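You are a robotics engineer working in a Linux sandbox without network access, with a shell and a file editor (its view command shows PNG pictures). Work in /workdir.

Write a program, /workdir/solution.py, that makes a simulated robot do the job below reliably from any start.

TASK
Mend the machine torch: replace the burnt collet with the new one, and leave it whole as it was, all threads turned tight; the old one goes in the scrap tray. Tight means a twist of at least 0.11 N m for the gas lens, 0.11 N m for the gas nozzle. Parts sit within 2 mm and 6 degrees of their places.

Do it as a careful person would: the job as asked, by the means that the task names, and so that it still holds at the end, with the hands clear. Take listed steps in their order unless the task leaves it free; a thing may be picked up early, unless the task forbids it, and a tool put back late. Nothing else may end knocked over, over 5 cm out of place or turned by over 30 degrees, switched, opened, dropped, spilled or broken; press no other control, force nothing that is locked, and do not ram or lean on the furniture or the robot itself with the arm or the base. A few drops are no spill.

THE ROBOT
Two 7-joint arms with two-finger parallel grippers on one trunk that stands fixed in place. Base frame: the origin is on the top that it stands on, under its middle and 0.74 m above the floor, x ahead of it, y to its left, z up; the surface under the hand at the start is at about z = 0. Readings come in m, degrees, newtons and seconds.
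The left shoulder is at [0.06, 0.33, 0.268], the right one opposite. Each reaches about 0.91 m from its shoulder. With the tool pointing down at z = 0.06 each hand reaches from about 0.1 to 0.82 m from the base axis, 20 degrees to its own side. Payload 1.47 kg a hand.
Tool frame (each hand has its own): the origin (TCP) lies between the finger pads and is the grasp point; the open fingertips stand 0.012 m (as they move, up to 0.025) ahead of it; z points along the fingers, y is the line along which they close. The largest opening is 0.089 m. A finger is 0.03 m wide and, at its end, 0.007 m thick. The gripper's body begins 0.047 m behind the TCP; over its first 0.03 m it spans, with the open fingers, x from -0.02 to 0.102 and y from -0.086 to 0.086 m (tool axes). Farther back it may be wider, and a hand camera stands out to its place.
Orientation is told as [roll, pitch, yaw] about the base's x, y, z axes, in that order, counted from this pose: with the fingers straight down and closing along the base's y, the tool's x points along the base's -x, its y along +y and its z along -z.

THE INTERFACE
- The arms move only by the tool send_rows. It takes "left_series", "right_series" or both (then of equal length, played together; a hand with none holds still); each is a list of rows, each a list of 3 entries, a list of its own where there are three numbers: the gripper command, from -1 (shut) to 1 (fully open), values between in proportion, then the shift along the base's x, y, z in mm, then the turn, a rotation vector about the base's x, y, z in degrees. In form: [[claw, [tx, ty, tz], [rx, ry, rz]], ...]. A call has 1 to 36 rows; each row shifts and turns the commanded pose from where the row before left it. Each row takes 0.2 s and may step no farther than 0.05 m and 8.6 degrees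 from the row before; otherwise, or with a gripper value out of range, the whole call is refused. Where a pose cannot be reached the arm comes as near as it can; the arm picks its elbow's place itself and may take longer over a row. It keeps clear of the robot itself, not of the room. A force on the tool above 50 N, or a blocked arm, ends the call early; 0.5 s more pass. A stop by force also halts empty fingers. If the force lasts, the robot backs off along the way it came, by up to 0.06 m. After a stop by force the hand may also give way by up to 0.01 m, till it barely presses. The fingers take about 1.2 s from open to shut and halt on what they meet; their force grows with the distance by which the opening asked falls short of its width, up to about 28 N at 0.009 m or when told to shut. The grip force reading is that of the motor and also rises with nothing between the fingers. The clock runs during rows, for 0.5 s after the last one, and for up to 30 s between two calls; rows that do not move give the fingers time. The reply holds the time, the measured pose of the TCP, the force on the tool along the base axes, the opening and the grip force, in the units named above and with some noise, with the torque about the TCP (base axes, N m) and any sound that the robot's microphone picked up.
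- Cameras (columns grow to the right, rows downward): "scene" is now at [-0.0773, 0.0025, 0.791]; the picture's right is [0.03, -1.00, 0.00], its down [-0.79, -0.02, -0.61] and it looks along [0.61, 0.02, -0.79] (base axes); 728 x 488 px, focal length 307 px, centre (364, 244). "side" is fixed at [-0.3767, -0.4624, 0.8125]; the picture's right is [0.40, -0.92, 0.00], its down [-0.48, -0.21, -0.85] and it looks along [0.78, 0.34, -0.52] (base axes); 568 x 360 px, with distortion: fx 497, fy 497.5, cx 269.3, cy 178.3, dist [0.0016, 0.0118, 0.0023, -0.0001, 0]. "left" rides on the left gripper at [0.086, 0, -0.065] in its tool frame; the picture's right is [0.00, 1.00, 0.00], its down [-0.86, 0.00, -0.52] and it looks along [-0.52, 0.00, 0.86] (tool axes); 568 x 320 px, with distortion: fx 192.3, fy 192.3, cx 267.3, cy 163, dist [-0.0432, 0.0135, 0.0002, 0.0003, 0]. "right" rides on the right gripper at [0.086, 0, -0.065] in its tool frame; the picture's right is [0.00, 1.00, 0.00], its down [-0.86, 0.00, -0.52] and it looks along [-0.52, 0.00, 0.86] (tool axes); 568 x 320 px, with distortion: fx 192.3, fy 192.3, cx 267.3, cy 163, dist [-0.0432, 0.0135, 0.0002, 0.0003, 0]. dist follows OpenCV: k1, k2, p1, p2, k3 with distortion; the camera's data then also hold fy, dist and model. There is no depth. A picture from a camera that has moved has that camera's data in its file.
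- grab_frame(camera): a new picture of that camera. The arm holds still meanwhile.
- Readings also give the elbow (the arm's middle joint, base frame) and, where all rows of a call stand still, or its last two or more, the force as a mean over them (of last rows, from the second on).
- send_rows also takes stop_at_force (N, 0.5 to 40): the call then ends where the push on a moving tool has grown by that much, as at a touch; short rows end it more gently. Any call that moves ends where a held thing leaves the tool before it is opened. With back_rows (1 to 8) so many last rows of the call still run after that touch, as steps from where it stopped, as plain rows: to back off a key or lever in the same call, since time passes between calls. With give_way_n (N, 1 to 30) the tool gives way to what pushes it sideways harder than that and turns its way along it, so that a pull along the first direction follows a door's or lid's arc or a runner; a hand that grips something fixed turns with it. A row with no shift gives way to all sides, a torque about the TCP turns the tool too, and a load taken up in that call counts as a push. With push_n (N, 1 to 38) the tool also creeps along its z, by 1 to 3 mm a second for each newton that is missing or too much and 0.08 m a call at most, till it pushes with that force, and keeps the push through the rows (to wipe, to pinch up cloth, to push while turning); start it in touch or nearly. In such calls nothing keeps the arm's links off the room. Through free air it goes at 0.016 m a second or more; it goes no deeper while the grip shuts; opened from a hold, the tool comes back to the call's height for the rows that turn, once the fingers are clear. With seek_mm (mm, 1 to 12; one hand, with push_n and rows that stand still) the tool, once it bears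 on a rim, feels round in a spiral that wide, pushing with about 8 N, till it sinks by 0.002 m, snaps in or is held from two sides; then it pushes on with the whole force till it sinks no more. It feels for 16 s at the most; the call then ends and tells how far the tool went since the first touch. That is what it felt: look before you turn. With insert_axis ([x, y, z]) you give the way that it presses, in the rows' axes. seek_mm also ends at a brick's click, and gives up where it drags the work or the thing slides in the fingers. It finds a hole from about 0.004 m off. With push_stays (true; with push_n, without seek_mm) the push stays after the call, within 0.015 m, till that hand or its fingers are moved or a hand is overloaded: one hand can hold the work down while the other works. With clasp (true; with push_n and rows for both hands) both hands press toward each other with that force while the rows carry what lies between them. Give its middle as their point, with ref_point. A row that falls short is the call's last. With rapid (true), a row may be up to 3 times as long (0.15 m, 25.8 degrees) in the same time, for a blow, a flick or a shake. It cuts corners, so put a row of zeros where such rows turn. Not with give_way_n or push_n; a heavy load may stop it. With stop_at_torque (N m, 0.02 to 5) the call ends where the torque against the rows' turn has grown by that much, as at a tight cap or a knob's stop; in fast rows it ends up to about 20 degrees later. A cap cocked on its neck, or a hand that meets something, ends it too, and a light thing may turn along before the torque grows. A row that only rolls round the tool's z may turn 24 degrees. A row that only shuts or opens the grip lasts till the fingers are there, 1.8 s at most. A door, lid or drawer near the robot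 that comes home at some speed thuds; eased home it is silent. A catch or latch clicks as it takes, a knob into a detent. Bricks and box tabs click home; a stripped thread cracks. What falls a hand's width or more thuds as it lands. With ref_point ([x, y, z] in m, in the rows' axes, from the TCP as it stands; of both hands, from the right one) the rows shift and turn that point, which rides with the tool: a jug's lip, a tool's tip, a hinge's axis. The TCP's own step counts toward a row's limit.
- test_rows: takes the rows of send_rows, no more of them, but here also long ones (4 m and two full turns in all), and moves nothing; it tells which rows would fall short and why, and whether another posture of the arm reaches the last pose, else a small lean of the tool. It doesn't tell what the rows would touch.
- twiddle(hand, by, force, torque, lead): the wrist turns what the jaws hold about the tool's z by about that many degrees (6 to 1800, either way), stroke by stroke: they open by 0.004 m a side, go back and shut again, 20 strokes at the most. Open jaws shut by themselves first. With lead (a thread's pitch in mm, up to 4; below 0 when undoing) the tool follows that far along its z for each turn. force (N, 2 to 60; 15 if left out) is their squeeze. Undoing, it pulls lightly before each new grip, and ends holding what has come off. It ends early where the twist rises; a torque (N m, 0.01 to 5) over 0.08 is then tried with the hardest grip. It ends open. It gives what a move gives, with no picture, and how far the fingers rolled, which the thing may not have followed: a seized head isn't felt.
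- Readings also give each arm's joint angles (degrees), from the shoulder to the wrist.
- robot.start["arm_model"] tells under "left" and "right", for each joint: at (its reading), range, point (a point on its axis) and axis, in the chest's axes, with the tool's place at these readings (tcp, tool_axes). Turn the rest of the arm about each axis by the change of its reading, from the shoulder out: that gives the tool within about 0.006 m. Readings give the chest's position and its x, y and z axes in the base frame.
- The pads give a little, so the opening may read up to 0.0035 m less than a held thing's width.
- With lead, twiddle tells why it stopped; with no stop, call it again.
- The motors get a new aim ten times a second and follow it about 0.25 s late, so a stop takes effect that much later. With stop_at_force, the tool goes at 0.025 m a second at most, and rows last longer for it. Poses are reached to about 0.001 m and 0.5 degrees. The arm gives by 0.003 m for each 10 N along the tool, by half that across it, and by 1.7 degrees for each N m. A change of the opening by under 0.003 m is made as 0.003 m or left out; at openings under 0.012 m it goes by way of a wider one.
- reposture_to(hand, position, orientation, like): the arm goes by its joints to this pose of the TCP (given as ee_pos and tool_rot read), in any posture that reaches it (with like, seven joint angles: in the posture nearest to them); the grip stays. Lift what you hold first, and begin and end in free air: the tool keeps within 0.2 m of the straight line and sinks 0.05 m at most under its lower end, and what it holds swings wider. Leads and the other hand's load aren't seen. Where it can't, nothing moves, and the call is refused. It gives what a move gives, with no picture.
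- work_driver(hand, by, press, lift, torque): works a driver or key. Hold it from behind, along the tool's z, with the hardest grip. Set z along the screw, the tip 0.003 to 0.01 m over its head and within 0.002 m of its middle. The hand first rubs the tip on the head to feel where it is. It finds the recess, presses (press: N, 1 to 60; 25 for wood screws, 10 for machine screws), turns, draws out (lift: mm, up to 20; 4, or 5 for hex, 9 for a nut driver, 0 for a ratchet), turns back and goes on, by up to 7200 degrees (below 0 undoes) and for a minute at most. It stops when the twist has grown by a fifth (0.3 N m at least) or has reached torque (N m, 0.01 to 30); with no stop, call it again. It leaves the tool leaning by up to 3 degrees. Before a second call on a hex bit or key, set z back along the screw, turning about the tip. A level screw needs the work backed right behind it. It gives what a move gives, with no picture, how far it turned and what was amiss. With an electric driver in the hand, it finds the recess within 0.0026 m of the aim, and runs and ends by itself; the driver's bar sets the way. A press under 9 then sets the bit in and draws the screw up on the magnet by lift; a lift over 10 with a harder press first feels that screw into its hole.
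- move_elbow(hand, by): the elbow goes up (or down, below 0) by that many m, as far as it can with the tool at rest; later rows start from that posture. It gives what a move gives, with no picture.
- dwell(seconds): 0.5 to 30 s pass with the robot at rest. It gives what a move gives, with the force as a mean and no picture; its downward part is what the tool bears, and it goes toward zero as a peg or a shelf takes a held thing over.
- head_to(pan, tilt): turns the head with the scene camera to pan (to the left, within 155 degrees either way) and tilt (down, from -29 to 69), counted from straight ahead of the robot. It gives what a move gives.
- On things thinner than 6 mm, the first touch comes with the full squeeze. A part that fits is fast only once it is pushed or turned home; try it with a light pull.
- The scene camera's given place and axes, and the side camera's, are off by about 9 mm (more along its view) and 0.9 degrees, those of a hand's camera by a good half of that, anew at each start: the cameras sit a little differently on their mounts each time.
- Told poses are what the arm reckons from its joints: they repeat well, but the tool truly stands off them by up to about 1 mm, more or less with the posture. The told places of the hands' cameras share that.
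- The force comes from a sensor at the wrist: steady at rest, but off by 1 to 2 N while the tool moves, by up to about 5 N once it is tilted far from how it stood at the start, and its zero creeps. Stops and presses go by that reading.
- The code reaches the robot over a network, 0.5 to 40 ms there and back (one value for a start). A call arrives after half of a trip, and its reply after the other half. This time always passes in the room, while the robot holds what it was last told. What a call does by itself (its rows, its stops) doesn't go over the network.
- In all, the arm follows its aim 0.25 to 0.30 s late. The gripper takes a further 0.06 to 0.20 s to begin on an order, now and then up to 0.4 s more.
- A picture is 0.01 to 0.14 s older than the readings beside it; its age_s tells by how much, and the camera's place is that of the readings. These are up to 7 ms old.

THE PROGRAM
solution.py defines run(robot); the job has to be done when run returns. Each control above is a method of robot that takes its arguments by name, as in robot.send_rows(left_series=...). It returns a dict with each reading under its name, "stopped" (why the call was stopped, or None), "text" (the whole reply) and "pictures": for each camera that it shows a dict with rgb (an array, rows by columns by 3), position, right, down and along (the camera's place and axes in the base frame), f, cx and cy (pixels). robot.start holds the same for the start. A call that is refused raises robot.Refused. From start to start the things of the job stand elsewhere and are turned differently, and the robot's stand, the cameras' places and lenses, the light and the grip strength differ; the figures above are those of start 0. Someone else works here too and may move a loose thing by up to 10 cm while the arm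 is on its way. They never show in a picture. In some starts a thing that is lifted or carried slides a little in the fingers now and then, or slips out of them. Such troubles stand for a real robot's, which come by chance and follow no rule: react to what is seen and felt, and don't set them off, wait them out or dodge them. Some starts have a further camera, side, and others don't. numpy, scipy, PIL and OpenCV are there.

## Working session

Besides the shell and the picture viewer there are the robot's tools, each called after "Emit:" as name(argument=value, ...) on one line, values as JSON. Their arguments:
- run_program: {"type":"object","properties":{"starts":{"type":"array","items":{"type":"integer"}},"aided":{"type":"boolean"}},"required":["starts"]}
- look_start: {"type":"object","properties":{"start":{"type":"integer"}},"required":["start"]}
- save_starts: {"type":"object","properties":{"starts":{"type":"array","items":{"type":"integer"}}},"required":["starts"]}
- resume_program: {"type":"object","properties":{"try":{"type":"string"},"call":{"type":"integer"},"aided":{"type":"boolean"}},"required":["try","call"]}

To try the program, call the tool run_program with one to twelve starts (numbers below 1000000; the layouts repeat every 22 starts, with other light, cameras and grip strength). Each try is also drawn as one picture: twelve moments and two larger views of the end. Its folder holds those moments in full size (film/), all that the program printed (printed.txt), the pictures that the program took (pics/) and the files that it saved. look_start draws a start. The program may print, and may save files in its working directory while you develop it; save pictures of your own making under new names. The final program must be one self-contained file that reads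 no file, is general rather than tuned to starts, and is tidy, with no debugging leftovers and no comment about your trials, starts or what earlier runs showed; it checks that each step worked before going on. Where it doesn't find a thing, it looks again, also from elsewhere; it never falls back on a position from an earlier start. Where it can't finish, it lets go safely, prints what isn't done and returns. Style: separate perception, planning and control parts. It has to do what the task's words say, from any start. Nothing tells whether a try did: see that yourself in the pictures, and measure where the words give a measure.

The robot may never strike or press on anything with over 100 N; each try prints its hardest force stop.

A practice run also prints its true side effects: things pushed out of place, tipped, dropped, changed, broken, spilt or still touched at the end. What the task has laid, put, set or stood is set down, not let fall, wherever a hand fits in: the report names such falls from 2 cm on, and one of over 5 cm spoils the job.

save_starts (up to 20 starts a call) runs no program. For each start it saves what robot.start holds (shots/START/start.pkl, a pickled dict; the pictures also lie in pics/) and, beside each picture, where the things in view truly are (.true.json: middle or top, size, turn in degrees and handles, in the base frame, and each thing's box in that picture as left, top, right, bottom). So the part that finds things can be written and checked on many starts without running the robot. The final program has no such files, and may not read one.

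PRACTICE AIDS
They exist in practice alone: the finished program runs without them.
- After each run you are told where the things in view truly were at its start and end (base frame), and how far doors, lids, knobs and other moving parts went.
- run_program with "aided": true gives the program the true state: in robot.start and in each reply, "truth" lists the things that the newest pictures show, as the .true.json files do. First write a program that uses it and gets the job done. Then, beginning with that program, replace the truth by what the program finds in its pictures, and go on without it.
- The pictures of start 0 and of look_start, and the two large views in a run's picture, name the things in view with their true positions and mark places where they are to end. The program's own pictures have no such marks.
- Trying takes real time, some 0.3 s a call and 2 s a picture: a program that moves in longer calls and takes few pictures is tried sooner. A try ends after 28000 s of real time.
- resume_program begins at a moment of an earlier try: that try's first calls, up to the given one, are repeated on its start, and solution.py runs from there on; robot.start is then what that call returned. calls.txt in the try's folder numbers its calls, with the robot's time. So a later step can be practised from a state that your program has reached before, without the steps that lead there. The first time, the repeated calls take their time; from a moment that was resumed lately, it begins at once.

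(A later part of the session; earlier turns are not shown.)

```bash
cd /workdir && cat src/f1_find.py src/f2_fallen.py src/f3_eyes.py
```

```text
def finger_pieces(tool, opening):
    """The fingers and their links, as the hand's own camera sees them."""
    tip = 0.0255 - 0.013 * (opening / 0.0887) ** 2

    def slab(side, half, near, far, *backs):
        return block((-half, half), side * (opening / 2 + np.array([near, far])), tip - np.array(backs))

    return [tool(piece) for side in (-1, 1) for piece in (
        slab(side, 0.0125, 0, 0.007, 0, 0.02), slab(side, 0.0145, 0, 0.0125, 0.019, 0.045),
        np.vstack([slab(side, 0.015, 0.002, 0.014, 0.04), slab(side, 0.02, 0.002, 0.034, 0.075)]))]


def agreement(views, thing, pose, others, slack):
    """The likeness over all the views that show the thing, and the pose that they agree on."""
    scores, weights, poses = zip(*(likeness(view, thing, pose, others, slack) for view in views))
    say = np.multiply(weights, np.power(scores, 4)) / np.square([view.depth(pose.place) for view in views]) + 1e-9
    place = np.average([found.place for found in poses], axis=0, weights=say)
    return float(np.dot(scores, weights) / (np.sum(weights) + 0.02)), Pose(place, pose.axes)


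def find(views, thing, others, near, radius, plausible=None, least=0.55):
    """Where on the bench the thing stands within the radius; None if it isn't seen."""
    rests = [Pose.level(0, 0, 0, yaw) for yaw in range(0, int(thing.symmetry) or 1, 10)]
    size, guesses, settled = np.sqrt(thing.areas.sum()), [], []
    for view in views:
        for pixel, area in view.blobs(thing.colour):
            spot = view.lift(pixel, thing.middle[2])[0]
            due = (size * view.focal[0] / max(view.depth(spot), 0.03)) ** 2
            if apart(spot, near) > radius or not 0.2 < area / due < 4:
                continue
            if any(apart(spot, other) < 0.3 * size for other in settled):
                continue
            for slack in (0.3 * size, 0.1 * size):
                poses = filter(plausible, (rest.shifted((spot - rest(thing.middle)) * (1, 1, 0)) for rest in rests))
                score, _, pose = max((likeness(view, thing, pose, others, slack) for pose in poses),
                                     key=lambda result: result[0] * min(3 * result[1], 1), default=(0, 0, None))
                if score < least - 0.15:
                    break
                spot = pose(thing.middle)
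            else:
                guesses.append(pose)
                settled += [spot] if score > 0.75 else []
    results = [agreement(views, thing, pose, others, 0.008) for pose in guesses]
    score, pose = max(results, key=lambda result: result[0], default=(0.0, None))
    return pose if score > least else None


NEAR, FAR = (3, 1.5, 1.5), (7, 4, 2, 1.5)      # how many pixels away edges are looked for, round by round


def measure(views, thing, pose, frame, spread, others, reaches=NEAR):
    """A thing's pose fitted to its outline, and the share of that found.

    `spread` is how far the given pose may be off: three shifts and three turns along the axes of `frame`.
    """
    spread = np.array(spread, float)

    def pose_from(unknowns):
        change = np.zeros(6)
        change[spread > 0] = unknowns
        nudge = Pose(change[:3], Rotation.from_rotvec(change[3:], degrees=True).as_matrix())
        return frame * nudge * frame.inverse() * pose

    unknowns, share = fit_outline(views, thing, pose_from, spread[spread > 0], others, reaches)
    return pose_from(unknowns), share


def locate(views, thing, pose, others):
    """The best of several fits of a thing that rests on its ground near this pose, and its share."""
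    spread = (0.005, 0.005, 0, 0, 0, 4.0 if thing.symmetry or not upright(pose) else 0)
    return max((measure(views, thing, start, Pose(start(thing.middle)), spread, others, reaches)
                for start in (pose, agreement(views, thing, pose, others, 0.015)[1]) for reaches in (NEAR, FAR)),
               key=lambda fit: fit[1])


def calibrate(views, thing, pose, others):
    """A hand camera's mount and a thing's pose, from views all round it; also the share of its outline found."""
    def pose_from(unknowns):
        return Pose.level(*pose.place[:2] + unknowns[6:8], 0, pose.yaw + unknowns[8])

    spread = [0.006] * 3 + [0.012] * 3 + [0.01, 0.01, 4.0]
    unknowns, share = fit_outline(views, thing, pose_from, spread, others, (7, 5, *NEAR), lambda values: values[:6])
    return unknowns[:6], pose_from(unknowns), share


def sighting_mount(view, seen, true):
    """The camera's turn that makes a point which it puts at `seen` lie in the direction of `true`."""
    a, b = view.told.inverse()([seen, true])
    return np.concatenate([np.zeros(3), np.cross(a, b) / np.linalg.norm(a) / np.linalg.norm(b)])


def evidence(view, colour, others):
    """For each pixel, from -1 to 1, how much it tells of a thing of this colour that is none of the others."""
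    window = (0, 0, *view.image.shape[1::-1])
    alike = [pose(piece) for other, pose in others.items() for piece in (*other.painted.get(colour, ()), *other.plain)]
    unsure = cv2.dilate(view.stencil(view.own + alike, window), None)
    hidden = view.stencil([piece for other in others.items() for piece in view.showing(*other, window)], window)
    return np.pad(((1 - unsure) * np.maximum(2 * view.mask(colour) - 1, 0.7 * hidden - 1))[1:-1, 1:-1], 1)


def read(view, image, points):
    """The image's values where a two-dimensional array of points falls in the view."""
    pixels = view.project(points.reshape(-1, 3)).reshape(*points.shape[:-1], 2)
    return sample(image, pixels, cv2.INTER_LINEAR)


def sightings(views, thing, others):
    """The (vote, place) pairs at which the views agree on a patch of the thing's colour, the likeliest first."""
    size, found, spots = np.sqrt(thing.areas.sum()), [], []
    ball = 0.3 * size * np.vstack([np.eye(3), -np.eye(3), np.zeros(3)])
    signs = [(view, np.maximum(evidence(view, thing.colour, others), 0)) for view in views]
    for view, sign in signs:
        _, _, stats, middles = cv2.connectedComponentsWithStats((sign > 0.1).astype(np.uint8))
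        for pixel, area in zip(middles[1:], stats[1:, cv2.CC_STAT_AREA]):
            ray = np.vstack([view.lift(pixel, height) for height in np.arange(0.002, 0.15, 0.002)])
            if 0.1 < area / (size * view.focal[0] / max(view.depth(ray[5]), 0.03)) ** 2 < 4:
                votes = np.mean([read(*other, ray[:, None] + ball).mean(1) for other in signs], axis=0)
                votes *= 1 - 2 * ray[:, 2]
                found.append((votes.max(), np.average(ray, axis=0, weights=votes.astype(float) ** 8 + 1e-30)))
    for vote, spot in sorted(found, key=lambda entry: -entry[0]):
        if all(np.linalg.norm(spot - other) > 0.015 for _, other in spots):
            spots.append((vote, spot))
    return spots


class Hunt:
    """A random search for the pose, however turned, in which a thing near a spot best covers its colours."""

    def __init__(self, views, thing, spot, others):
        self.views, self.thing, self.spot = views, thing, spot
        self.signs = {colour: [evidence(view, colour, others) for view in views] for colour in thing.skin}
        self.neighbours = [(other, pose.inverse()) for other, pose in others.items()
                           if other.distance(pose.inverse()([spot])) < 0.07]
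        self.chance = np.random.default_rng(0)

    def cover(self, middles, turns):
        """For each pose: the area in view that covers the right colour less the rest, and all of that area."""
        axes, covered, whole = turns.as_matrix().transpose(0, 2, 1), 0.0, 0.0
        for colour, (points, normals) in self.thing.skin.items():
            points, normals = middles[:, None] + (points - self.thing.middle) @ axes, normals @ axes
            sunk = np.zeros(points[:, ::8].shape[:2], bool)
            for other, inward in self.neighbours:
                sunk |= other.distance(inward(points[:, ::8].reshape(-1, 3))).reshape(sunk.shape) < -0.0015
            for view, sign in zip(self.views, self.signs[colour]):
                toward = view.camera.place - self.spot
                facing = np.maximum(normals @ toward / np.linalg.norm(toward), 0)
                covered += (facing * read(view, sign, points)).sum(1) - 8 * sunk.sum(1)
                whole += facing.sum(1)
        return covered, whole

    def score(self, pose):
        return float(np.divide(*self.cover(pose([self.thing.middle]), Rotation.from_matrix([pose.axes])))[0])

    def best(self, count=2400):
        """Starts from many poses. Round by round, the better ones found families of poses ever nearer to them."""
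        corners, size = np.vstack(self.thing.shape) - self.thing.middle, 1
        middles, turns = np.tile(self.spot, (count, 1)), Rotation.from_quat(self.chance.normal(size=(count, 4)))
        for stage in range(12):
            middles[:, 2] = np.maximum(middles[:, 2], -(corners @ turns.as_matrix()[:, 2].T).min(0) - 0.001)
            families = self.cover(middles, turns)[0].reshape(-1, size)
            kept = np.argsort(-families.max(1))[:max(300 >> stage // 2, 12)]
            founders, size = kept * size + families.argmax(1)[kept], count // len(kept)
            parents, reach = np.repeat(founders, size), 0.8 ** stage * np.tile(np.linspace(0, 1, size), len(kept))
            shifts, spins = self.chance.normal(size=(2, len(parents), 3)) * reach[:, None]
            middles, turns = middles[parents] + 0.005 * shifts, Rotation.from_rotvec(0.3 * spins) * turns[parents]
        return Pose(middles[0], turns[0].as_matrix()) * Pose(-self.thing.middle)


def bare(part):
    """The part as it looks when all of it is in the open."""
    return BARE_ELECTRODE if part is ELECTRODE else part


def fallen_pose(views, part, spot, world):
    """The pose of a part that has come to rest near this spot, flat or leaning, and a score of up to 1."""
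    others = world.without(part)
    hunt, options = Hunt(views, bare(part), spot, others), []
    spread = (0.002, 0.002, 0.002, 5, 5, 5 if part.symmetry else 0)
    for _ in range(3):
        free = hunt.best()
        middle = free(part.middle)
        flat = part.at_rest((*middle[:2], GROUNDS[world.bearer(middle)]), part.levelled(free, (np.eye(3), *part.sides)))
        fits = [(free, 0.0), (flat, 0.0)] if part is ELECTRODE else [
            measure(views, part, free, Pose(middle, free.axes), spread, others), locate(views, part, flat, others)]
        options += [(hunt.score(pose) + share + favour, pose) for (pose, share), favour in zip(fits, (0, 0.15))]
    pose = max(options, key=lambda option: option[0])[1]
    return pose.raised(max(-part.bottom(pose), 0)), hunt.score(pose)


ORIGINAL_PARTS = (OLD_COLLET, ELECTRODE, LENS, NOZZLE, GUIDE)


class Eyes:
    """Takes the pictures, and keeps the world and the grips in line with them."""

    def __init__(self, robot, world):
        self.robot, self.world, self.mounts = robot, world, {}
        self.overview = None

    def view(self, camera, own=()):
        return View(self.robot.grab_frame(camera=camera)["pictures"][camera], self.mounts.get(camera), own)

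    def hand(self, arm):
        own = finger_pieces(arm.tool, arm.opening)
        return self.view(arm.side, own)

    def scene(self, place):
        tilt = np.degrees(np.arctan2(0.8, np.hypot(*place[:2]) + 0.08))
        self.robot.head_to(pan=heading(place), tilt=float(min(tilt, 68)))
        return self.view("scene")

    def find_torch(self):
        """Looks about with the head till it sees the torch, whose place is then known to a few centimetres."""
        whole = torch_with({part: Pose(part.seat) for part in ORIGINAL_PARTS})
        for bearing in (0, 45, -45, 90, -90):
            torch = Pose(turn("z", bearing) @ (0.5, 0, 0))
            for _ in range(2):
                self.overview = self.scene(torch.place)
                leaflet = find([self.overview], LEAFLET, {}, (0, 0), 1.1)
                torch = find([self.overview], whole, {LEAFLET: leaflet} if leaflet else {}, (0, 0), 1.0, least=0.5)
                if torch is None:
                    break
            else:
                self.world.update({TORCH: torch, **{part: torch * Pose(part.seat) for part in ORIGINAL_PARTS}})
                self.find_loose([self.overview], LEAFLET, torch.place, 0.7)
                return
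        raise Trouble("the torch is nowhere to be seen")

    def calibrate(self, side, views):
        """Finds how this hand's camera sits on its mount, and tells whether that worked."""
        fitted, rough = self.world.fitted(), self.world[TORCH]
        torch, others = torch_with(fitted), self.world.without(TORCH, *fitted)
        pose = rough if self.mounts else find(views, torch, others, rough.place, 0.08, least=0.5)
        if pose is None:
            return False
        mount, pose, share = calibrate(views, torch, pose, others)
        if share < 0.55:
            return False
        if not self.mounts:
            self.mounts["scene"] = sighting_mount(self.overview, rough(torch.middle), pose(torch.middle))
            self.overview.remount(self.mounts["scene"])
        self.mounts[side] = mount
        self.world.move(TORCH, pose)
        return True

    def find_loose(self, views, thing, near, radius, held=None, least=0.55):
        """Looks for a thing that stands on the bench, and tells whether it is found."""
        others = {**self.world.without(thing, *self.world.riders(thing)), **(held or {})}

        def faces_the_work(pose):
            return pose.inverse()(self.world[TORCH].place)[1] < 0

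        pose = find(views, thing, others, near, radius, faces_the_work if thing is LEAFLET else None, least)
        if pose is None:
            return False
        pose = locate(views, thing, pose, others)[0]
        if thing is HOLDER:
            pose = max(pose, pose * Pose.level(0, 0, 0, 180),
                       key=lambda option: agreement(views, thing, option, others, 0.004)[0])
        elif thing in self.world and thing.symmetry == 180 and abs(wrap(pose.yaw - self.world[thing].yaw)) > 90:
            pose = pose * Pose.level(0, 0, 0, 180)
        self.world.move(thing, pose)
        return True

    def leads(self, views, part, centre):
        """The spots round this centre at which a closer look may find the part."""
        spots = [pose(part.middle) for pose in self.world.sockets(part) if apart(pose.place, centre) < 0.08]
        spots += [spot for vote, spot in sightings(views, bare(part), self.world.without(part))
                  if vote > 0.2 and apart(spot, centre) < 0.35][:5]
        return [*spots[:3], np.array([*centre[:2], 0.002]), *spots[3:]]

    def find_part(self, views, part, spot):
        """Looks for a part near this spot, in a socket or however it has fallen, and tells whether it is found."""
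        others = self.world.without(part)
        options = [(agreement(views, part, pose, others, 0.002)[0], pose)
                   for pose in self.world.sockets(part) if apart(pose.place, spot) < 0.03]
        score, pose = max(options, key=lambda option: option[0], default=(0.0, None))
        if score > 0.35:
            self.world[part] = pose
            return True
        for place in [place for vote, place in sightings(views, bare(part), others)
                      if vote > 0.5 and apart(place, spot) < 0.1][:3]:
            pose, score = fallen_pose(views, part, place, self.world)
            if score > 0.2:
                self.world[part] = pose
                return True
        return False

    def misses(self, view, thing, held=None):
        """Whether the view shows the thing's place without the thing."""
        others = {**self.world.without(thing), **(held or {})}
        pose = self.world[thing]
        score, weight, _ = likeness(view, thing if upright(pose) else bare(thing), pose, others, 0.005)
        return weight > 0.15 and score < 0.35

    def track(self, view, held=None):
        """Follows the things on the bench that someone has moved, and tells whether there are any."""
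        moved = False
        for thing, pose in self.world.without(TORCH, LEAFLET).items():
            if upright(pose) and pose.place[2] < 0.002 and self.misses(view, thing, held):
                moved |= self.find_loose([view], thing, pose(thing.middle), 0.13, held, 0.65)
        return moved

    def refine(self, views, thing, held=None):
        """Fits the place of a thing, or of the torch with what is on it, to these close views."""
        pose, parts = self.world[thing], self.world.fitted() if thing is TORCH else {}
        others = {**self.world.without(thing, *parts), **(held or {})}
        if thing is TORCH:
            pose, share = measure(views, torch_with(parts), pose, pose, (0.0015, 0.0015, 0, 0, 0, 0.5), others)
        else:
            pose, share = locate(views, thing, pose, others)
        if share > 0.35:
            self.world.move(thing, pose)
        return share > 0.35

    def measure_lean(self, views):
        """Fits how the electrode leans in the holder's hole, and tells whether it is there."""
        hole = self.world.small_hole()
        self.world[ELECTRODE], share = measure(views, ELECTRODE, hole, hole.raised(HOLE_DEPTH / 2),
                                               (0.0003, 0.0003, 0, 3, 3, 0), self.world.without(ELECTRODE), FAR)
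        return share > 0.35

    def check_grip(self, arm, view, pressed=False, height_known=False):
        """Corrects the grip by the picture. A part that has slid or been `pressed` may lean, too.

        One picture can't tell a slide down from a shift toward the camera,
        so only a change that is too large for a shift counts as a slide.
        """
        part, pose = arm.load, arm.tool * arm.grip
        shown, most_shift = (ELECTRODE_BAND, 0.0018) if part is ELECTRODE else (part, 0.0012)
        frame = Pose.level(*pose((0, 0, part.pinch)), arm.tool.yaw)
        ahead, _, above = (view.camera.place - pose(shown.middle)) @ frame.axes
        slope = ahead / max(above, 0.01)    # the shift that looks like a unit of slide

        def fit(start, shift=0.0, slide=0.0, lean=0.0):
            spread = (shift, 0.0007, slide, 0, lean, 0)
            fitted, share = measure([view], shown, start, frame, spread, self.world, (4, 2, 1.5))
            return (fitted, share) if share > 0.35 else (pose, 0.0)

        found, share = pose, 0.0
        if slope > 0.35:
            found, share = max((fit(pose.raised(-slide), slide=0.005) for slide in (0, 0.005, 0.010, 0.015)),
                               key=lambda result: result[1] + 4 * (result[0].place[2] - pose.place[2]))
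        shift, lean = slope * (pose.place[2] - found.place[2]), 0.0 if part.thread else 3.0
        shifted, rival = fit(pose.shifted(shift * frame.axes[:, 0]), shift=0.001, lean=lean * pressed)
        if slope < 2 and (height_known or shift < most_shift or rival > share + 0.15):
            found = shifted
        elif lean and shown is part:
            found = fit(found, slide=0.002, lean=lean)[0]
        arm.grip = arm.tool.inverse() * found
```

```bash
cd /workdir && cat src/g_plan.py src/h_arm.py
```

```text
# ----------------------------------------------------------------------------
# Planning
# ----------------------------------------------------------------------------

FINGER_REACH = 0.0245    # from the TCP to the tips of nearly shut fingers
FINGER_HALF_WIDTH = 0.013
FINGER_ROOM = 0.020      # how much wider than a part the fingers open round it
TIGHT_ROOM = 0.006       # the same, where other things leave no more
FULL_OPENING = 0.0887
UPPER_ARM, FOREARM, WRIST_BACK, WRIST_ASIDE, ARM_STRETCH = 0.298, 0.351, 0.247, 0.076, 0.632
MOST_SWING = 115.0       # of the hand's camera, from pointing away from the shoulder
MOST_TILT = 65.0
LEAST_BEND = 20.0        # of the wrist; a straighter one may flip over


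def tool_axes(yaw, tilt=0.0):
    """The fingers point down, tilted toward the camera's side, which lies at `yaw`."""
    return turn("z", yaw) @ turn("y", -tilt) @ np.diag([1.0, -1.0, -1.0])


def tilt_of(tool):
    return float(np.degrees(np.arccos(np.clip(-tool.axes[2, 2], -1, 1))))


def tilt_cost(tilt):
    return (tilt / 12) ** 2 if tilt < MOST_TILT else np.inf


def tips_height(tool):
    return tool((0, 0, FINGER_REACH))[2] - FINGER_HALF_WIDTH * abs(tool.axes[2, 0])


def hovering(tool, height):
    """The pose from which open fingers come down to this one, square to their closing line, with tips this high."""
    way = UP - tool.axes[2, 1] * tool.axes[:, 1]
    return tool.shifted(max(height - tips_height(tool), 0) * way / way[2])


def hand_balls(opening):
    """Balls (x, y, z, radius) that fill out the hand, in the tool's frame."""
    balls = [(0.086, 0, -0.068, 0.024), (0.05, 0, -0.085, 0.015),
             (0, 0, -0.13, 0.048), (0, 0, -0.18, 0.045), (0, 0, -0.24, 0.055)]
    for side in (-1, 1):
        balls += [(x, side * (opening / 2 + 0.004), z, 0.0045)
                  for x in (-0.011, 0, 0.011) for z in (0.019, 0.010, 0.001)]
        balls += [(x, side * (opening / 2 + 0.007), -0.012, 0.009) for x in (-0.007, 0.007)]
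        balls += [(0, side * (opening / 2 + 0.013), -0.030, 0.017), (0, side * (opening / 2 + 0.022), -0.058, 0.020),
                  (0, side * 0.035, -0.068, 0.022), (0, side * 0.02, -0.09, 0.04)]
    return np.array(balls)


def held_balls(part, grip):
    corners = np.vstack([piece[::4] if len(piece) > 8 else piece for piece in part.shape])
    return np.column_stack([grip(corners), np.zeros(len(corners))])


def between(start, end, spin, share):
    """The pose part way along a straight move that turns by `spin` about the vertical."""
    rest = turn("z", -spin) @ end.axes @ start.axes.T
    lean = Rotation.from_rotvec(share * Rotation.from_matrix(rest).as_rotvec()).as_matrix()
    return Pose(start.place + share * (end.place - start.place), turn("z", share * spin) @ lean @ start.axes)


def steps(start, end, spin, length, angle=8.0):
    """Poses evenly along a straight move, no farther apart than this; the last is its end."""
    rest = Rotation.from_matrix(turn("z", -spin) @ end.axes @ start.axes.T).magnitude()
    count = max(np.linalg.norm(end.place - start.place) / length, (abs(spin) + np.degrees(rest)) / angle, 1)
    count = int(np.ceil(count))
    return [between(start, end, spin, (k + 1) / count) for k in range(count)]


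def rise(world, part, pose):
    """How far a part has to rise from this pose till it is free to move sideways."""
    bearer = world.bearer(pose.place)
    if world.socket(pose) is TORCH:
        return part.seat[2] + part.entry + 0.007 - pose.place[2]
    return max(0.015, bearer.height + 0.008 - part.bottom(pose)) if bearer in (HOLDER, TRAY) else 0.015


def resting(part, spot, attitudes):
    """The poses in which a part rests on a spot with one of these attitudes, whichever way it faces."""
    return [part.at_rest(spot, turn("z", yaw) @ axes) for axes in attitudes
            for yaw in range(0, 360 if part.symmetry or axes[2, 2] < 0.9 else 1, 30)]


def upright_grasps(part, pose, exact):
    """Lists of the tool's poses for taking a standing part, each with a penalty. `exact` ones suit its seat."""
    for aside in (0,) if exact else (0, -0.009, 0.009):
        for tilt in (0,) if exact and part.thread else (0, 10, 20, 30, 40):
            tips = (0, 0, part.pinch + 0.005 * np.tan(np.radians(tilt)))
            yield 10 * (aside != 0), [pose * Pose(tips, tool_axes(yaw, tilt)) * Pose((aside, 0, -FINGER_REACH))
                                      for yaw in range(0, 360, 180 if part.symmetry else 15)]


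def fallen_grasps(part, pose):
    """Lists of the tool's poses for taking a part that is not upright, each with one closing line and a penalty."""
    axes = part.unspun(pose).axes
    lines = [(axes @ turn("z", spin)[:, 1], part.holds, 0) for spin in range(0, 180, 90 if part.symmetry else 30)]
    if not part.symmetry and part is not ELECTRODE:
        lines.append((axes[:, 2], [part.height / 2], 3))
    most_slope = max(0.3, min(abs(line[2]) for line, *_ in lines))
    for bite, shallow in ((0.006, 0), (0.003, 3), (0.0, 6 if part is ELECTRODE else 20)):
        for line, holds, endwise in (entry for entry in lines if abs(entry[0][2]) <= most_slope):
            down = line[2] * line - UP
            down /= np.linalg.norm(down)
            attitudes = [np.column_stack([np.cross(across, down), across, down]) @ turn("y", tilt)
                         for across in (line, -line) for tilt in (0, -20, 20, -35, 35, -45, 45, -55, 55)]
            for rank, hold in enumerate(holds):
                for aside in (0, bite - FINGER_HALF_WIDTH, FINGER_HALF_WIDTH - bite):
                    pad = Pose((aside, 0, FINGER_REACH - bite)).inverse()
                    yield (shallow + endwise + 50 * line[2] ** 2 + rank + (aside != 0),
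                           [Pose(pose((0, 0, hold)), attitude) * pad for attitude in attitudes])


def grip_on(part, pose, tool):
    """The part's pose in the tool's frame once the fingers have shut on it and centred it."""
    grip = tool.inverse() * pose
    return Pose(grip.place * (1, 0, 1) - (0, part.ends(grip.axes[1]).mean(), 0), grip.axes)


def holding(part, grip, berth):
    """The tool's poses that hold a part at this berth. A round part may be spun about its axis."""
    if part.symmetry:
        spins = [0]
    else:
        spins = range(0, 360, 15) if upright(berth) else [heading(-berth.axes[2]) - heading(grip.axes[2])]
    return [berth * Pose(axes=turn("z", spin)) * grip.inverse() for spin in spins]


@dataclass
class Grasp:
    cost: float = np.inf
    tool: Pose = None
    opening: float = 0.0


class Planner:
    """Chooses one arm's poses and ways among the things in `world` (thing: pose)."""

    def __init__(self, side, shoulders, world):
        self.side, self.world = side, world
        self.shoulder = shoulders[side]
        self.fixtures = [(HEAD_POST, Pose())] + [(ARM_FOOT, Pose.level(*at[:2], z)) for other, at in shoulders.items()
                                                 for z in ((0,) if other == side else (0, 0.15))]
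        self.failed = []    # grasps that have not worked

    def bearing(self, place):
        return heading(place - self.shoulder)

    def swing(self, tool):
        return wrap(tool.yaw - self.bearing(tool.place))

    def wrist(self, tool):
        """Where the forearm ends."""
        along = tool.axes[:, 2]
        back = self.shoulder - tool.place
        inward = back - (back @ along) * along
        return tool.place - WRIST_BACK * along + WRIST_ASIDE * inward / np.linalg.norm(inward)

    def stretch(self, tool):
        """How far the arm's two long links have to span."""
        return float(np.linalg.norm(self.wrist(tool) - self.shoulder))

    def bend(self, tool):
        """How much more steeply than the forearm the fingers point down, with the elbow up."""
        span, stretch = self.wrist(tool) - self.shoulder, self.stretch(tool)
        cosine = (stretch ** 2 + FOREARM ** 2 - UPPER_ARM ** 2) / (2 * stretch * FOREARM)
        outward = tool.axes[:, 2] @ turn("z", self.bearing(tool.place))[:, 0]
        return np.degrees(np.arctan2(-tool.axes[2, 2], outward) + np.arcsin(span[2] / stretch)
                          - np.arccos(np.clip(cosine, -1, 1)))

    def reaches(self, tool):
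        return (apart(tool.place, self.shoulder) > 0.19 and self.stretch(tool) <= ARM_STRETCH
                and self.bend(tool) > LEAST_BEND)

    def gaps(self, tools, balls, things):
        """For each pose, the room that the hand and forearm leave to each of the things, fixtures and bench."""
        centres = []
        for tool in tools:
            wrist = self.wrist(tool)
            forearm = wrist + np.outer((0, 0.14, 0.28, 0.42), self.shoulder + 0.2 * UP - wrist)
            centres.append(np.vstack([tool(balls[:, :3]), forearm]))
        centres, radii = np.vstack(centres), np.concatenate([balls[:, 3], np.full(4, 0.06)])
        things = [*things.items(), *self.fixtures, (BENCH, Pose())]
        return np.column_stack([(thing.distance(pose.inverse()(centres)).reshape(len(tools), -1) - radii).min(1)
                                - 0.01 * (thing is LEAFLET) for thing, pose in things])

    def costs(self, tools, opening, things, lift=0.0):
        """How awkward each pose is among these things, with room to rise from it; infinite if it can't be taken."""
        costs = np.full(len(tools), np.inf)
        fit = [k for k, tool in enumerate(tools) if tilt_of(tool) < MOST_TILT and abs(self.swing(tool)) <= MOST_SWING
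               and self.reaches(tool) and self.reaches(tool.raised(lift))]
        if fit:
            gaps = self.gaps([tools[k].raised(h) for k in fit for h in (0, lift)], hand_balls(opening), things)
            for k, gap in zip(fit, gaps.reshape(len(fit), 2, -1).min(1)):
                if gap.min() > 0.002:
                    costs[k] = (4 * (np.maximum(1 - gap[:-1] / 0.035, 0) ** 2).sum() + tilt_cost(tilt_of(tools[k]))
                                + 0.5 * (self.swing(tools[k]) / MOST_SWING) ** 2
                                + max(self.stretch(tools[k]) - 0.60, 0) / 0.04)
        return costs

    def allows(self, tool, opening):
        return bool(np.isfinite(self.costs([tool], opening, self.world)[0]))

    def obstacles(self, part, pose):
        """The things to keep clear of, when the hand has to come close to a part with this pose."""
        socket = self.world.socket(pose)
        return self.world.without(part, *([socket, *self.world.riders(socket)] if socket else []))

    def placing(self, part, grip, berths):
        """The least cost of holding the part at one of these berths, and the tool's pose for it."""
        tools = [tool for berth in berths for tool in holding(part, grip, berth)]
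        costs = self.costs([tool.raised(0.003) for tool in tools], part.span(grip.axes[1]) + FINGER_ROOM,
                           self.obstacles(part, berths[0]), rise(self.world, part, berths[0]))
        return float(costs.min()), tools[int(np.argmin(costs))]

    def grasp(self, part, pose, berths, most=np.inf):
        """The best grasp, at less than the `most` cost, for taking the part from this pose to one of these berths."""
        if upright(pose):
            exact = TORCH in (self.world.socket(pose), self.world.socket(berths[0]))
            options, things = list(upright_grasps(part, pose, exact)), self.obstacles(part, pose)
        else:
            options, things = list(fallen_grasps(part, pose)), {**self.world, part: pose}
        stands, best = all(map(upright, berths)), Grasp(most)
        for room, cramped in ((FINGER_ROOM, 0), (TIGHT_ROOM, 20)):
            for penalty, tools in options:
                opening, penalty = part.span(tools[0].axes[:, 1] @ pose.axes) + room, penalty + cramped
                tools = [tool for tool in tools if penalty + tilt_cost(tilt_of(tool))
                         + (tilt_cost(angle(tool.axes[:, 2], -pose.axes[:, 2])) if stands else 0) < best.cost]
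                costs = self.costs(tools, opening, things, rise(self.world, part, pose)) + penalty
                for cost, tool in sorted(zip(costs, tools), key=lambda option: option[0]):
                    cost += 10 * sum(np.linalg.norm(tool.place - other.place) < 0.005
                                     and np.trace(tool.axes.T @ other.axes) > 2.97 for other in self.failed)
                    if cost < best.cost:
                        cost += self.placing(part, grip_on(part, pose, tool), berths)[0]
                        best = Grasp(cost, tool, opening) if cost < best.cost else best
        return best if best.tool else Grasp()

    def within_reach(self, tool):
        """This pose, drawn in toward the shoulder as far as it has to be."""
        inward = turn("z", self.bearing(tool.place)) @ (-0.005, 0, 0)
        while self.stretch(tool) > ARM_STRETCH and apart(tool.place, self.shoulder) > 0.3:
            tool = tool.shifted(inward)
        return tool

    def way(self, start, goal, swing, balls, things):
        """Legs (pose, spin) up, across and down, no higher than keeps the hand clear. It turns with little tilt.

        `swing` is the camera's present swing, with the full turns that the wrist has made.
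        """
        spin = wrap(self.bearing(goal.place) - self.bearing(start.place)) + self.swing(goal) - swing
        wanted = np.minimum(self.gaps([start, goal], balls, things).min(0) - 0.003, 0.025)
        options = []
        for height in np.arange(min(start.place[2], goal.place[2]), 0.46, 0.03):
            first, last = (self.within_reach(end.raised(max(height - end.place[2], 0))) for end in (start, goal))
            legs = [(first, 0.0), (last, spin), (goal, 0.0)]
            if max(tilt_of(start), tilt_of(goal)) > 12 and abs(spin) > 20:
                second, third = (self.within_reach(Pose(end.place, tool_axes(end.yaw))) for end in (first, last))
                legs[1:2] = [(second, 0.0), (third, spin), (last, 0.0)]
            tools = [tool for (begin, _), (end, turning) in zip([(start, 0.0), *legs], legs)
                     for tool in steps(begin, end, turning, 0.012)]
            options.append(((self.gaps(tools, balls, things) - wanted).min(), legs))
            if options[-1][0] >= 0:
                break
        return max(options, key=lambda option: option[0])[1]

    def viewpoints(self, spot, height):
        """Poses, at least this high over a spot, from which the hand's camera looks at it from up to three sides."""
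        poses = []
        for swing in (-95, 0, 95):
            axes = tool_axes(self.bearing(spot) + swing)
            wanted = [Pose(spot + z * UP + axes[:, 0] * (0.6 * z - 0.047), axes) for z in np.arange(height, 0.3, 0.03)]
            tools = [self.within_reach(tool) for tool in wanted]
            poses += [tool for tool, aim, cost in zip(tools, wanted, self.costs(tools, 0.05, self.world))
                      if cost < 6 and apart(tool.place, aim.place) < height][:1]
        return poses

    def rest_pose(self):
        """Out to its own side, clear of the work and of the scene camera's view."""
        bearing = 65.0 * np.sign(self.shoulder[1])
        place = self.shoulder + turn("z", bearing) @ (0.33, 0, 0.15)
        return Pose(place, tool_axes(bearing - 90.0 * np.sign(bearing)))

    def free_spot(self, part):
        """A place near the torch where the part can stand, with room for the hand round it."""
        torch = self.world[TORCH]
        spots = torch([(x, y, 0) for x in np.arange(-0.14, 0.13, 0.02) for y in np.arange(-0.14, 0.15, 0.02)])
        room = np.min([thing.distance(pose.inverse()(spots + 0.005 * UP))
                       for thing, pose in [*self.world.items(), *self.fixtures] if thing is not part], axis=0)
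        scores = [min(gap, 0.075) - 0.1 * apart(spot, torch.place)
                  - 2 * max(self.stretch(Pose(spot + 0.15 * UP, tool_axes(0))) - 0.59, 0)
                  - max(0.28 - apart(spot, self.shoulder), 0) - max(0.2 - apart(spot, (0, 0)), 0)
                  for spot, gap in zip(spots, room)]
        return spots[int(np.argmax(scores))]


def best_grasp(planners, part, pose, berths, most=np.inf):
    """The planner whose arm suits best for this move, and its grasp. The first planner is preferred."""
    first, best = planners[0], planners[0].grasp(part, pose, berths, most)
    other = planners[1].grasp(part, pose, berths, min(best.cost, most) - 3)
    return (planners[1], replace(other, cost=other.cost + 3)) if other.tool else (first, best)


def stopover(planners, part, pose, berths):
    """A pose on the bench from which the part is more easily taken to these berths; None if there is no need."""
    least, stop = best_grasp(planners, part, pose, berths)[1].cost, None
    if least < 45 or (part is ELECTRODE and upright(pose)):
        return None
    attitudes = [np.eye(3)] if upright(pose) else [part.levelled(pose, [side]) for side in part.sides]
    attitudes = sorted(attitudes, key=lambda axes: -axes[2] @ pose.axes[2])[:2]
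    for spot in {tuple(planner.free_spot(part)) for planner in planners}:
        for option in resting(part, spot, attitudes):
            cost = 5 + best_grasp(planners, part, option, berths, least - 5)[1].cost
            if cost < least:
                cost += best_grasp(planners, part, pose, [option], least - cost)[1].cost
                least, stop = (cost, option) if cost < least else (least, stop)
    return stop
# ----------------------------------------------------------------------------
# Control
# ----------------------------------------------------------------------------

STILL = (np.zeros(3), np.zeros(3))
MOST_ROWS = 36


class Arm:
    """Moves one arm and its gripper. `aim` is the commanded pose and `tool` the measured one."""

    def __init__(self, robot, side, planner):
        self.robot, self.side, self.planner = robot, side, planner
        self.readings = robot.start
        self.aim, self.asked_opening = self.tool, self.opening
        self.load, self.grip = None, None
        model = robot.start["arm_model"][side]
        self.wrist_sense = -np.sign(np.dot(model["axis"][6], model["tool_axes"][2]))

    def reading(self, name):
        return np.array(self.readings[f"{self.side}_{name}"], float)

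    @property
    def tool(self):
        axes = Rotation.from_euler("xyz", self.reading("tool_rot"), degrees=True).as_matrix()
        return Pose(self.reading("ee_pos"), axes @ np.diag([-1.0, 1.0, -1.0]))

    @property
    def opening(self):
        return float(self.reading("width"))

    @property
    def swing(self):
        """The camera's swing from pointing away from the shoulder, as the wrist is wound."""
        wound = self.wrist_sense * self.reading("joint angles")[6]
        return wound + wrap(self.planner.swing(self.tool) - wound)

    @property
    def held(self):
        """The part in the hand, if there is one, with its pose."""
        return {self.load: self.tool * self.grip} if self.load else {}

    def holds(self, part, grip):
        return -0.0033 - part.taper < self.opening - part.span(grip.axes[1]) < 0.002

    def send(self, moves, **options):
        """Plays (shift, turn) rows, and tells whether something stopped them."""
        claw = float(np.clip(2 * self.asked_opening / FULL_OPENING - 1, -1, 1))
        # The robot takes shifts in tenths of a millimetre, so each row makes up for the one before.
        totals = np.round(np.cumsum([np.zeros(3)] + [shift for shift, _ in moves], axis=0), 4)
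        moves = list(zip(np.diff(totals, axis=0), (spin for _, spin in moves)))
        for first in range(0, len(moves), MOST_ROWS):
            batch, before = moves[first:first + MOST_ROWS], self.aim
            rows = [[claw, np.round(1000 * shift, 1).tolist(), spin.tolist()] for shift, spin in batch]
            self.readings = self.robot.send_rows(**{f"{self.side}_series": rows}, **options)
            for shift, spin in batch:
                self.aim = Pose(self.aim.place + shift,
                                Rotation.from_rotvec(spin, degrees=True).as_matrix() @ self.aim.axes)
            stopped = self.readings["stopped"]
            if stopped and "on the row's line" in stopped:
                way = self.aim.place - before.place
                self.aim = before.shifted(way * ((self.tool.place - before.place) @ way) / (way @ way + 1e-12))
            elif stopped or "push_n" in options or np.linalg.norm(self.aim.place - self.tool.place) > 0.005:
                self.aim = self.tool
            if self.load and not self.holds(self.load, self.grip):
                part, self.load = self.load, None
                raise Slip(part, self.tool.place)
            if stopped:
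                return True
        return False

    def follow(self, legs, pace, **options):
        """Goes straight from pose to pose; each leg is (pose, spin about the vertical)."""
        tools = [self.aim]
        for goal, spin in legs:
            tools += steps(tools[-1], goal, spin, pace) + [goal]
        moves = [(b.place - a.place, Rotation.from_matrix(b.axes @ a.axes.T).as_rotvec(degrees=True))
                 for a, b in zip(tools, tools[1:])]
        return self.send(moves, **options)

    def go(self, legs, pace):
        """Follows the legs through free air. A push may have left the robot's aim off; that is made up for."""
        goal = legs[-1][0]
        for _ in range(2):
            if self.follow(legs, pace):
                raise Setback("the hand has met something")
            miss = np.linalg.norm(self.tool.place - goal.place)
            if miss < 0.0015:
                return
            self.aim, legs = self.tool, [(goal, 0.0)]
        if miss > 0.004:
            raise Setback("the arm has fallen short")

    def move(self, goal):
        self.go([(goal, wrap(goal.yaw - self.aim.yaw))], 0.03)

    def travel(self, goal):
        """Goes round and over the things on the bench to this pose."""
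        balls = hand_balls(self.opening)
        if self.load:
            balls = np.vstack([balls, held_balls(self.load, self.grip)])
        legs = self.planner.way(self.aim, goal, self.swing, balls, self.planner.world.without(self.load))
        self.go(legs, 0.03 if self.load else 0.04)

    def feel(self, goal, force, pace=0.005):
        """Goes slowly toward the goal, and tells whether it touched something on the way."""
        return self.follow([(goal, wrap(goal.yaw - self.aim.yaw))], pace, stop_at_force=force)

    def seek(self, force=6):
        """Feels round in a spiral till the held part sinks, then pushes it home."""
        self.send([STILL] * 2, push_n=force, seek_mm=4, insert_axis=[0, 0, -1])

    def roll(self, degrees, rate, lead=0.0, **options):
        """Turns about the vertical, rising by `lead` for each turn to the left."""
        count = int(np.ceil(abs(degrees) / rate))
        row = (lead * degrees / 360 / max(count, 1) * UP, degrees / max(count, 1) * UP)
        return self.send([row] * count + [STILL], **options)

    def resists_pull(self):
        """Lifts the held part a little, and comes down again if it holds the hand back."""
        self.send([STILL] * 2)
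        before = self.reading("force")[2]
        self.send([(0.003 * UP, np.zeros(3)), STILL, STILL])
        resists = self.reading("force")[2] < before - 4
        if resists:
            self.send([(-0.003 * UP, np.zeros(3)), STILL])
        return resists

    def open(self, opening):
        self.load, self.asked_opening = None, opening
        self.send([STILL])

    def shut_on(self, part, grip):
        self.asked_opening = 0.0
        self.send([STILL])
        if not self.holds(part, grip):
            raise Setback(f"the fingers have missed the {part.name}")
        self.load, self.grip = part, grip
```

```bash
cd /workdir && cat dev/log.py dev/drop.py dev/show.sh dev/build.sh dev/harn.py dev/edit.py; ls runs | tail -30
```

```text
# ---- development only: logging
import pickle, time, traceback
np.set_printoptions(precision=4,suppress=True,linewidth=200)
NAMES={ELECTRODE:'pointed tungsten electrode'}
def tname(t): return NAMES.get(t,t.name)
def true_pose(thing,t):
    c=np.array(t['centre']); z=t['foot_top_z'][0]
    if thing is GUIDE: return Pose.level(c[0],c[1],z,t['yaw'])*Pose((0.013,0,0))
    if t['tilt']>20: return Pose(c,turn('z',t['yaw'])@turn('y',t['tilt']))
    return Pose.level(c[0],c[1],z,t['yaw'])
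# ---- hooks
import builtins
def print(*a):
    with open('log.txt','a') as f: builtins.print(*a,file=f)
    if not str(a[0]).startswith((' ','Done')): builtins.print(*a)
DEV=dict(n=0,seen={},truth={},job=None)
def _mid(thing,pose):
    c=np.vstack(thing.shape); return pose((c.min(0)+c.max(0))/2)
def _off(thing,pose):
    t=DEV['seen'].get(tname(thing))
    lean=np.round(np.degrees(np.arccos(np.clip(pose.axes[2,2],-1,1))),1)
    s=f'{thing.name} at {pose.place} yaw {pose.yaw:.1f} lean {lean}'
    if thing is TORCH:
        t=DEV['seen'].get('insulator ring')
        return s+(f' ERR {np.round(1000*(pose.place-t["centre"])[:2],1)}' if t else '')
    return s+(f' ERR {np.round(1000*(_mid(thing,pose)-t["centre"]),1)} tyaw {t["yaw"]} ttilt {t["tilt"]}' if t else '')
_init=Job.__init__
def init(self,robot):
    _init(self,robot); DEV['job']=self
    grab=robot.grab_frame
    class R:
        def __getattr__(s,k): return getattr(robot,k)
        def grab_frame(s,camera):
            r=grab(camera=camera); DEV['n']+=1; job=DEV['job']
            DEV['seen']={t['name']:t for t in r.get('truth',[]) if 'centre' in t}
            arm=next((a for a in job.arms if a.side==camera),None)
            for n,t in DEV['seen'].items():
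                o=DEV['truth'].get(n)
                if o and n not in DEV.get('touched',()) and np.abs(np.subtract(o['centre'],t['centre'])).max()>0.003: print('   MOVED',n,o['centre'],t['centre'],t['yaw'],t['tilt'])
            DEV['truth'].update(DEV['seen']); DEV['touched']={tname(a.load) for a in job.arms if a.load}
            extra=dict(world={t.name:(p.place,p.axes) for t,p in job.world.items()},mounts=dict(job.eyes.mounts))
            if arm: extra.update(tool=(arm.tool.place,arm.tool.axes),opening=arm.opening,load=arm.load and arm.load.name,grip=arm.load and (arm.grip.place,arm.grip.axes))
            q=dict(r); q['pictures']={k:dict(v,rgb=cv2.imencode('.png',np.asarray(v['rgb']))[1]) for k,v in r['pictures'].items()}
            tag=traceback.extract_stack()[-4].name
            pickle.dump(dict(q,**extra,tag=tag),open('v%03d.pkl'%DEV['n'],'wb')); print('   v%03d'%DEV['n'],camera,tag)
            return r
    self.eyes.robot=R()
Job.__init__=init
def _wrap(name,which):
    f=getattr(Eyes,name)
    def g(self,*a,**k):
        t0=time.process_time(); r=f(self,*a,**k); th=which(a)
        if name=='check_grip': d=_off(a[0].load,a[0].tool*a[0].grip)
        else: d=_off(th,self.world[th]) if th in self.world else th.name
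        print('   *',name,r,d,'cpu %.1f'%(time.process_time()-t0)); return r
    setattr(Eyes,name,g)
for _n,_w in dict(find_torch=lambda a:TORCH,calibrate=lambda a:TORCH,find_loose=lambda a:a[1],find_part=lambda a:a[1],refine=lambda a:a[1],measure_lean=lambda a:ELECTRODE,check_grip=lambda a:None).items(): _wrap(_n,_w)
_misses=Eyes.misses
def misses(self,view,thing,held=None):
    r=_misses(self,view,thing,held)
    if r: print('   * MISSES',_off(thing,self.world[thing]))
    return r
Eyes.misses=misses
_send=Arm.send
def send(self,moves,**o):
    try: return _send(self,moves,**o)
    finally:
        if self.load: DEV.setdefault('touched',set()).add(tname(self.load))
        l=self.readings;h=self.side; st=traceback.extract_stack()
        extra=' | '.join(x for x in l['text'].split('\n') if not x.startswith(('clock','left_','right_','chest','head','left joints','right joints')))
        print('     ',h[0],'/'.join(f.name for f in st[-4:-1]),len(moves),'t',l['clock'],'p',l[h+'_ee_pos'],'e',np.round(1000*(self.tool.place-self.aim.place),1),'r',l[h+'_tool_rot'],'F',l[h+'_force'],'Tz',l[h+'_wrist_torque'][2],'w',l[h+'_width'],'j',[int(a) for a in l[h+'_joint angles']],extra[:400])
Arm.send=send

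# ---- development only: let parts fall on the way, to practise the recovery
_carry=Job.carry
def carry(self,part,destination):
    if 'rng' not in DEV:
        DEV['rng']=np.random.default_rng(int(abs(self.world[TORCH].place[0]*1e7))%100000)
        DEV['plan']=set(DEV['rng'].choice(DROPS,NDROPS,replace=False).tolist()); print('plan',sorted(DEV['plan']))
    k=10-len(self.steps)
    if k in DEV['plan']: DEV['plan'].discard(k); DEV['drop']=True
    return _carry(self,part,destination)
Job.carry=carry
_send2=Arm.send
def send2(self,moves,**o):
    if DEV.pop('drop',False):
        k=int(len(moves)*DEV['rng'].uniform(0.15,0.95)); part=self.load
        _send2(self,moves[:max(k,1)])
        self.load=None; self.asked_opening=self.opening+0.012
        print('DROP',part.name,(self.tool*self.grip).place)
        _send2(self,(moves[k:]+[STILL]*3)[:3]); self.asked_opening=0.0; _send2(self,[STILL])
        raise Slip(part,self.tool.place)
    return _send2(self,moves,**o)
Arm.send=send2
DROPS,NDROPS=list(range(10)),3
#!/bin/bash
# show.sh run from-pattern n
grep -A${3:-60} -m1 -E "$2" /workdir/runs/$1/log.txt | sed -E 's/ j \[[^]]*\]//; s/\(right hand\): the force on the tool changed by as much as was asked.*/TOUCH/; s/\(left hand\): the force on the tool changed by as much as was asked.*/TOUCH/; s#/follow/send2?##; s#/send2##' | cut -c1-${4:-190}
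#!/bin/bash
cd /workdir; cat src/*.py "$@" > solution.py; python3 -c "import ast;ast.parse(open('solution.py').read())"
exec(open('/workdir/dev/base.py').read())
exec(open('/workdir/dev/log.py').read().split('# ---- hooks')[0])
import sys
RUNS=sorted(glob.glob('/workdir/runs/018_start*')+glob.glob('/workdir/runs/020_start*'))
THINGS=[HOLDER,TRAY,SLOTTED_BLOCK,LEAFLET,NEW_COLLET,OLD_COLLET,ELECTRODE,LENS,NOZZLE,GUIDE]
BYNAME={t.name:t for t in THINGS}
def without(W,*l): return {t:p for t,p in W.items() if t not in l}
def hv(d,k,mount=None):
    r=load(f'{d}/v{k:03d}.pkl')
    if 'tool' in r:
        tool=Pose(*r['tool']); v=View(r['pic'],mount,finger_pieces(tool,r['opening'])); v.tool=tool
    else: v=View(r['pic'],mount)
    v.r=r; v.side=list(r['pictures'])[0]; v.k=k; return v
def draw(v,pieces,win,s,gam=0.6):
    win=np.array(win); im=Image.fromarray(np.clip(crop(v.image,win)**gam*140,0,255).astype('uint8')); im=im.resize((int(im.width*s),int(im.height*s)),Image.BICUBIC); D=ImageDraw.Draw(im)
    for p in pieces:
        h=(hull_of(v,p)[1]-win[:2]+.5)*s; D.line([tuple(a) for a in h]+[tuple(h[0])],fill=(0,255,0))
    return im
def around(v,p,h): c=v.project(p)[0].astype(int); return (c[0]-h,c[1]-h,c[0]+h,c[1]+h)
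def err(a,b): return np.round([*(1000*(a.place-b.place)[:2]),wrap(a.yaw-b.yaw)],1)
def cal(d):
    c=pickle.load(open(d+'/cal.pkl','rb')); c['torch']=Pose(*c['torch']); return c
def index(d):
    out=[]
    for f in sorted(glob.glob(d+'/v*.pkl')):
        r=pickle.load(open(f,'rb')); out.append((int(f[-7:-4]),list(r['pictures'])[0],r['tag'],r.get('load')))
    return out
def truths(d,upto):
    T={}
    for k in range(1,upto+1): T.update({t['name']:t for t in pickle.load(open(f'{d}/v{k:03d}.pkl','rb')).get('truth',[]) if 'centre' in t})
    return T
def states(d):
    """yield (view, world from truth-ish) for each hand view after calibration"""
    c=cal(d); T=truths(d,7); idx=index(d)
    for k,side,tag,ld in idx:
        r=pickle.load(open(f'{d}/v{k:03d}.pkl','rb')); now={t['name']:t for t in r.get('truth',[]) if 'centre' in t}; T.update(now)
        if k<8 or side!=c['side']: continue
        W={TORCH:c['torch']}
        for th in THINGS:
            if tname(th) in T and th.name!=ld:
                p=true_pose(th,T[tname(th)])
                if isinstance(th,Part) and apart(p.place,c['torch'](th.seat))<0.004 and p.place[2]>0.08: p=c['torch']*Pose(th.seat)
                W[th]=p
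        yield k,tag,ld and BYNAME[ld],W,now,c
ALL={t.name:t for t in THINGS+[TORCH]}
def replay(d,k):
    """a saved view of the logging hook with its world"""
    r=load(f'{d}/v{k:03d}.pkl'); side=list(r['pictures'])[0]
    v=hv(d,k,r['mounts'].get(side)); v.world=World({ALL[n]:Pose(*p) for n,p in r['world'].items()})
    v.load=r.get('load') and ALL[r['load']]; v.grip=v.load and Pose(*r['grip']); return v
def edit(p,*pairs):
    s=open(p).read()
    for a,b in pairs:
        assert s.count(a)==1,(p,a,s.count(a))
        s=s.replace(a,b)
    open(p,'w').write(s)
def between(p,a,b,new):
    s=open(p).read(); i=s.index(a); j=s.index(b,i) if b else len(s)
    open(p,'w').write(s[:i]+new+s[j:])
023_start399
023_start401
023_start413
023_start415
024_start500
024_start501
024_start502
024_start503
024_start504
024_start505
024_start506
024_start507
024_start508
024_start509
025_start520
025_start521
025_start522
025_start523
025_start524
025_start525
025_start526
025_start527
025_start528
025_start529
025_start530
025_start533
026_start500
026_start503
026_start505
026_start506
```

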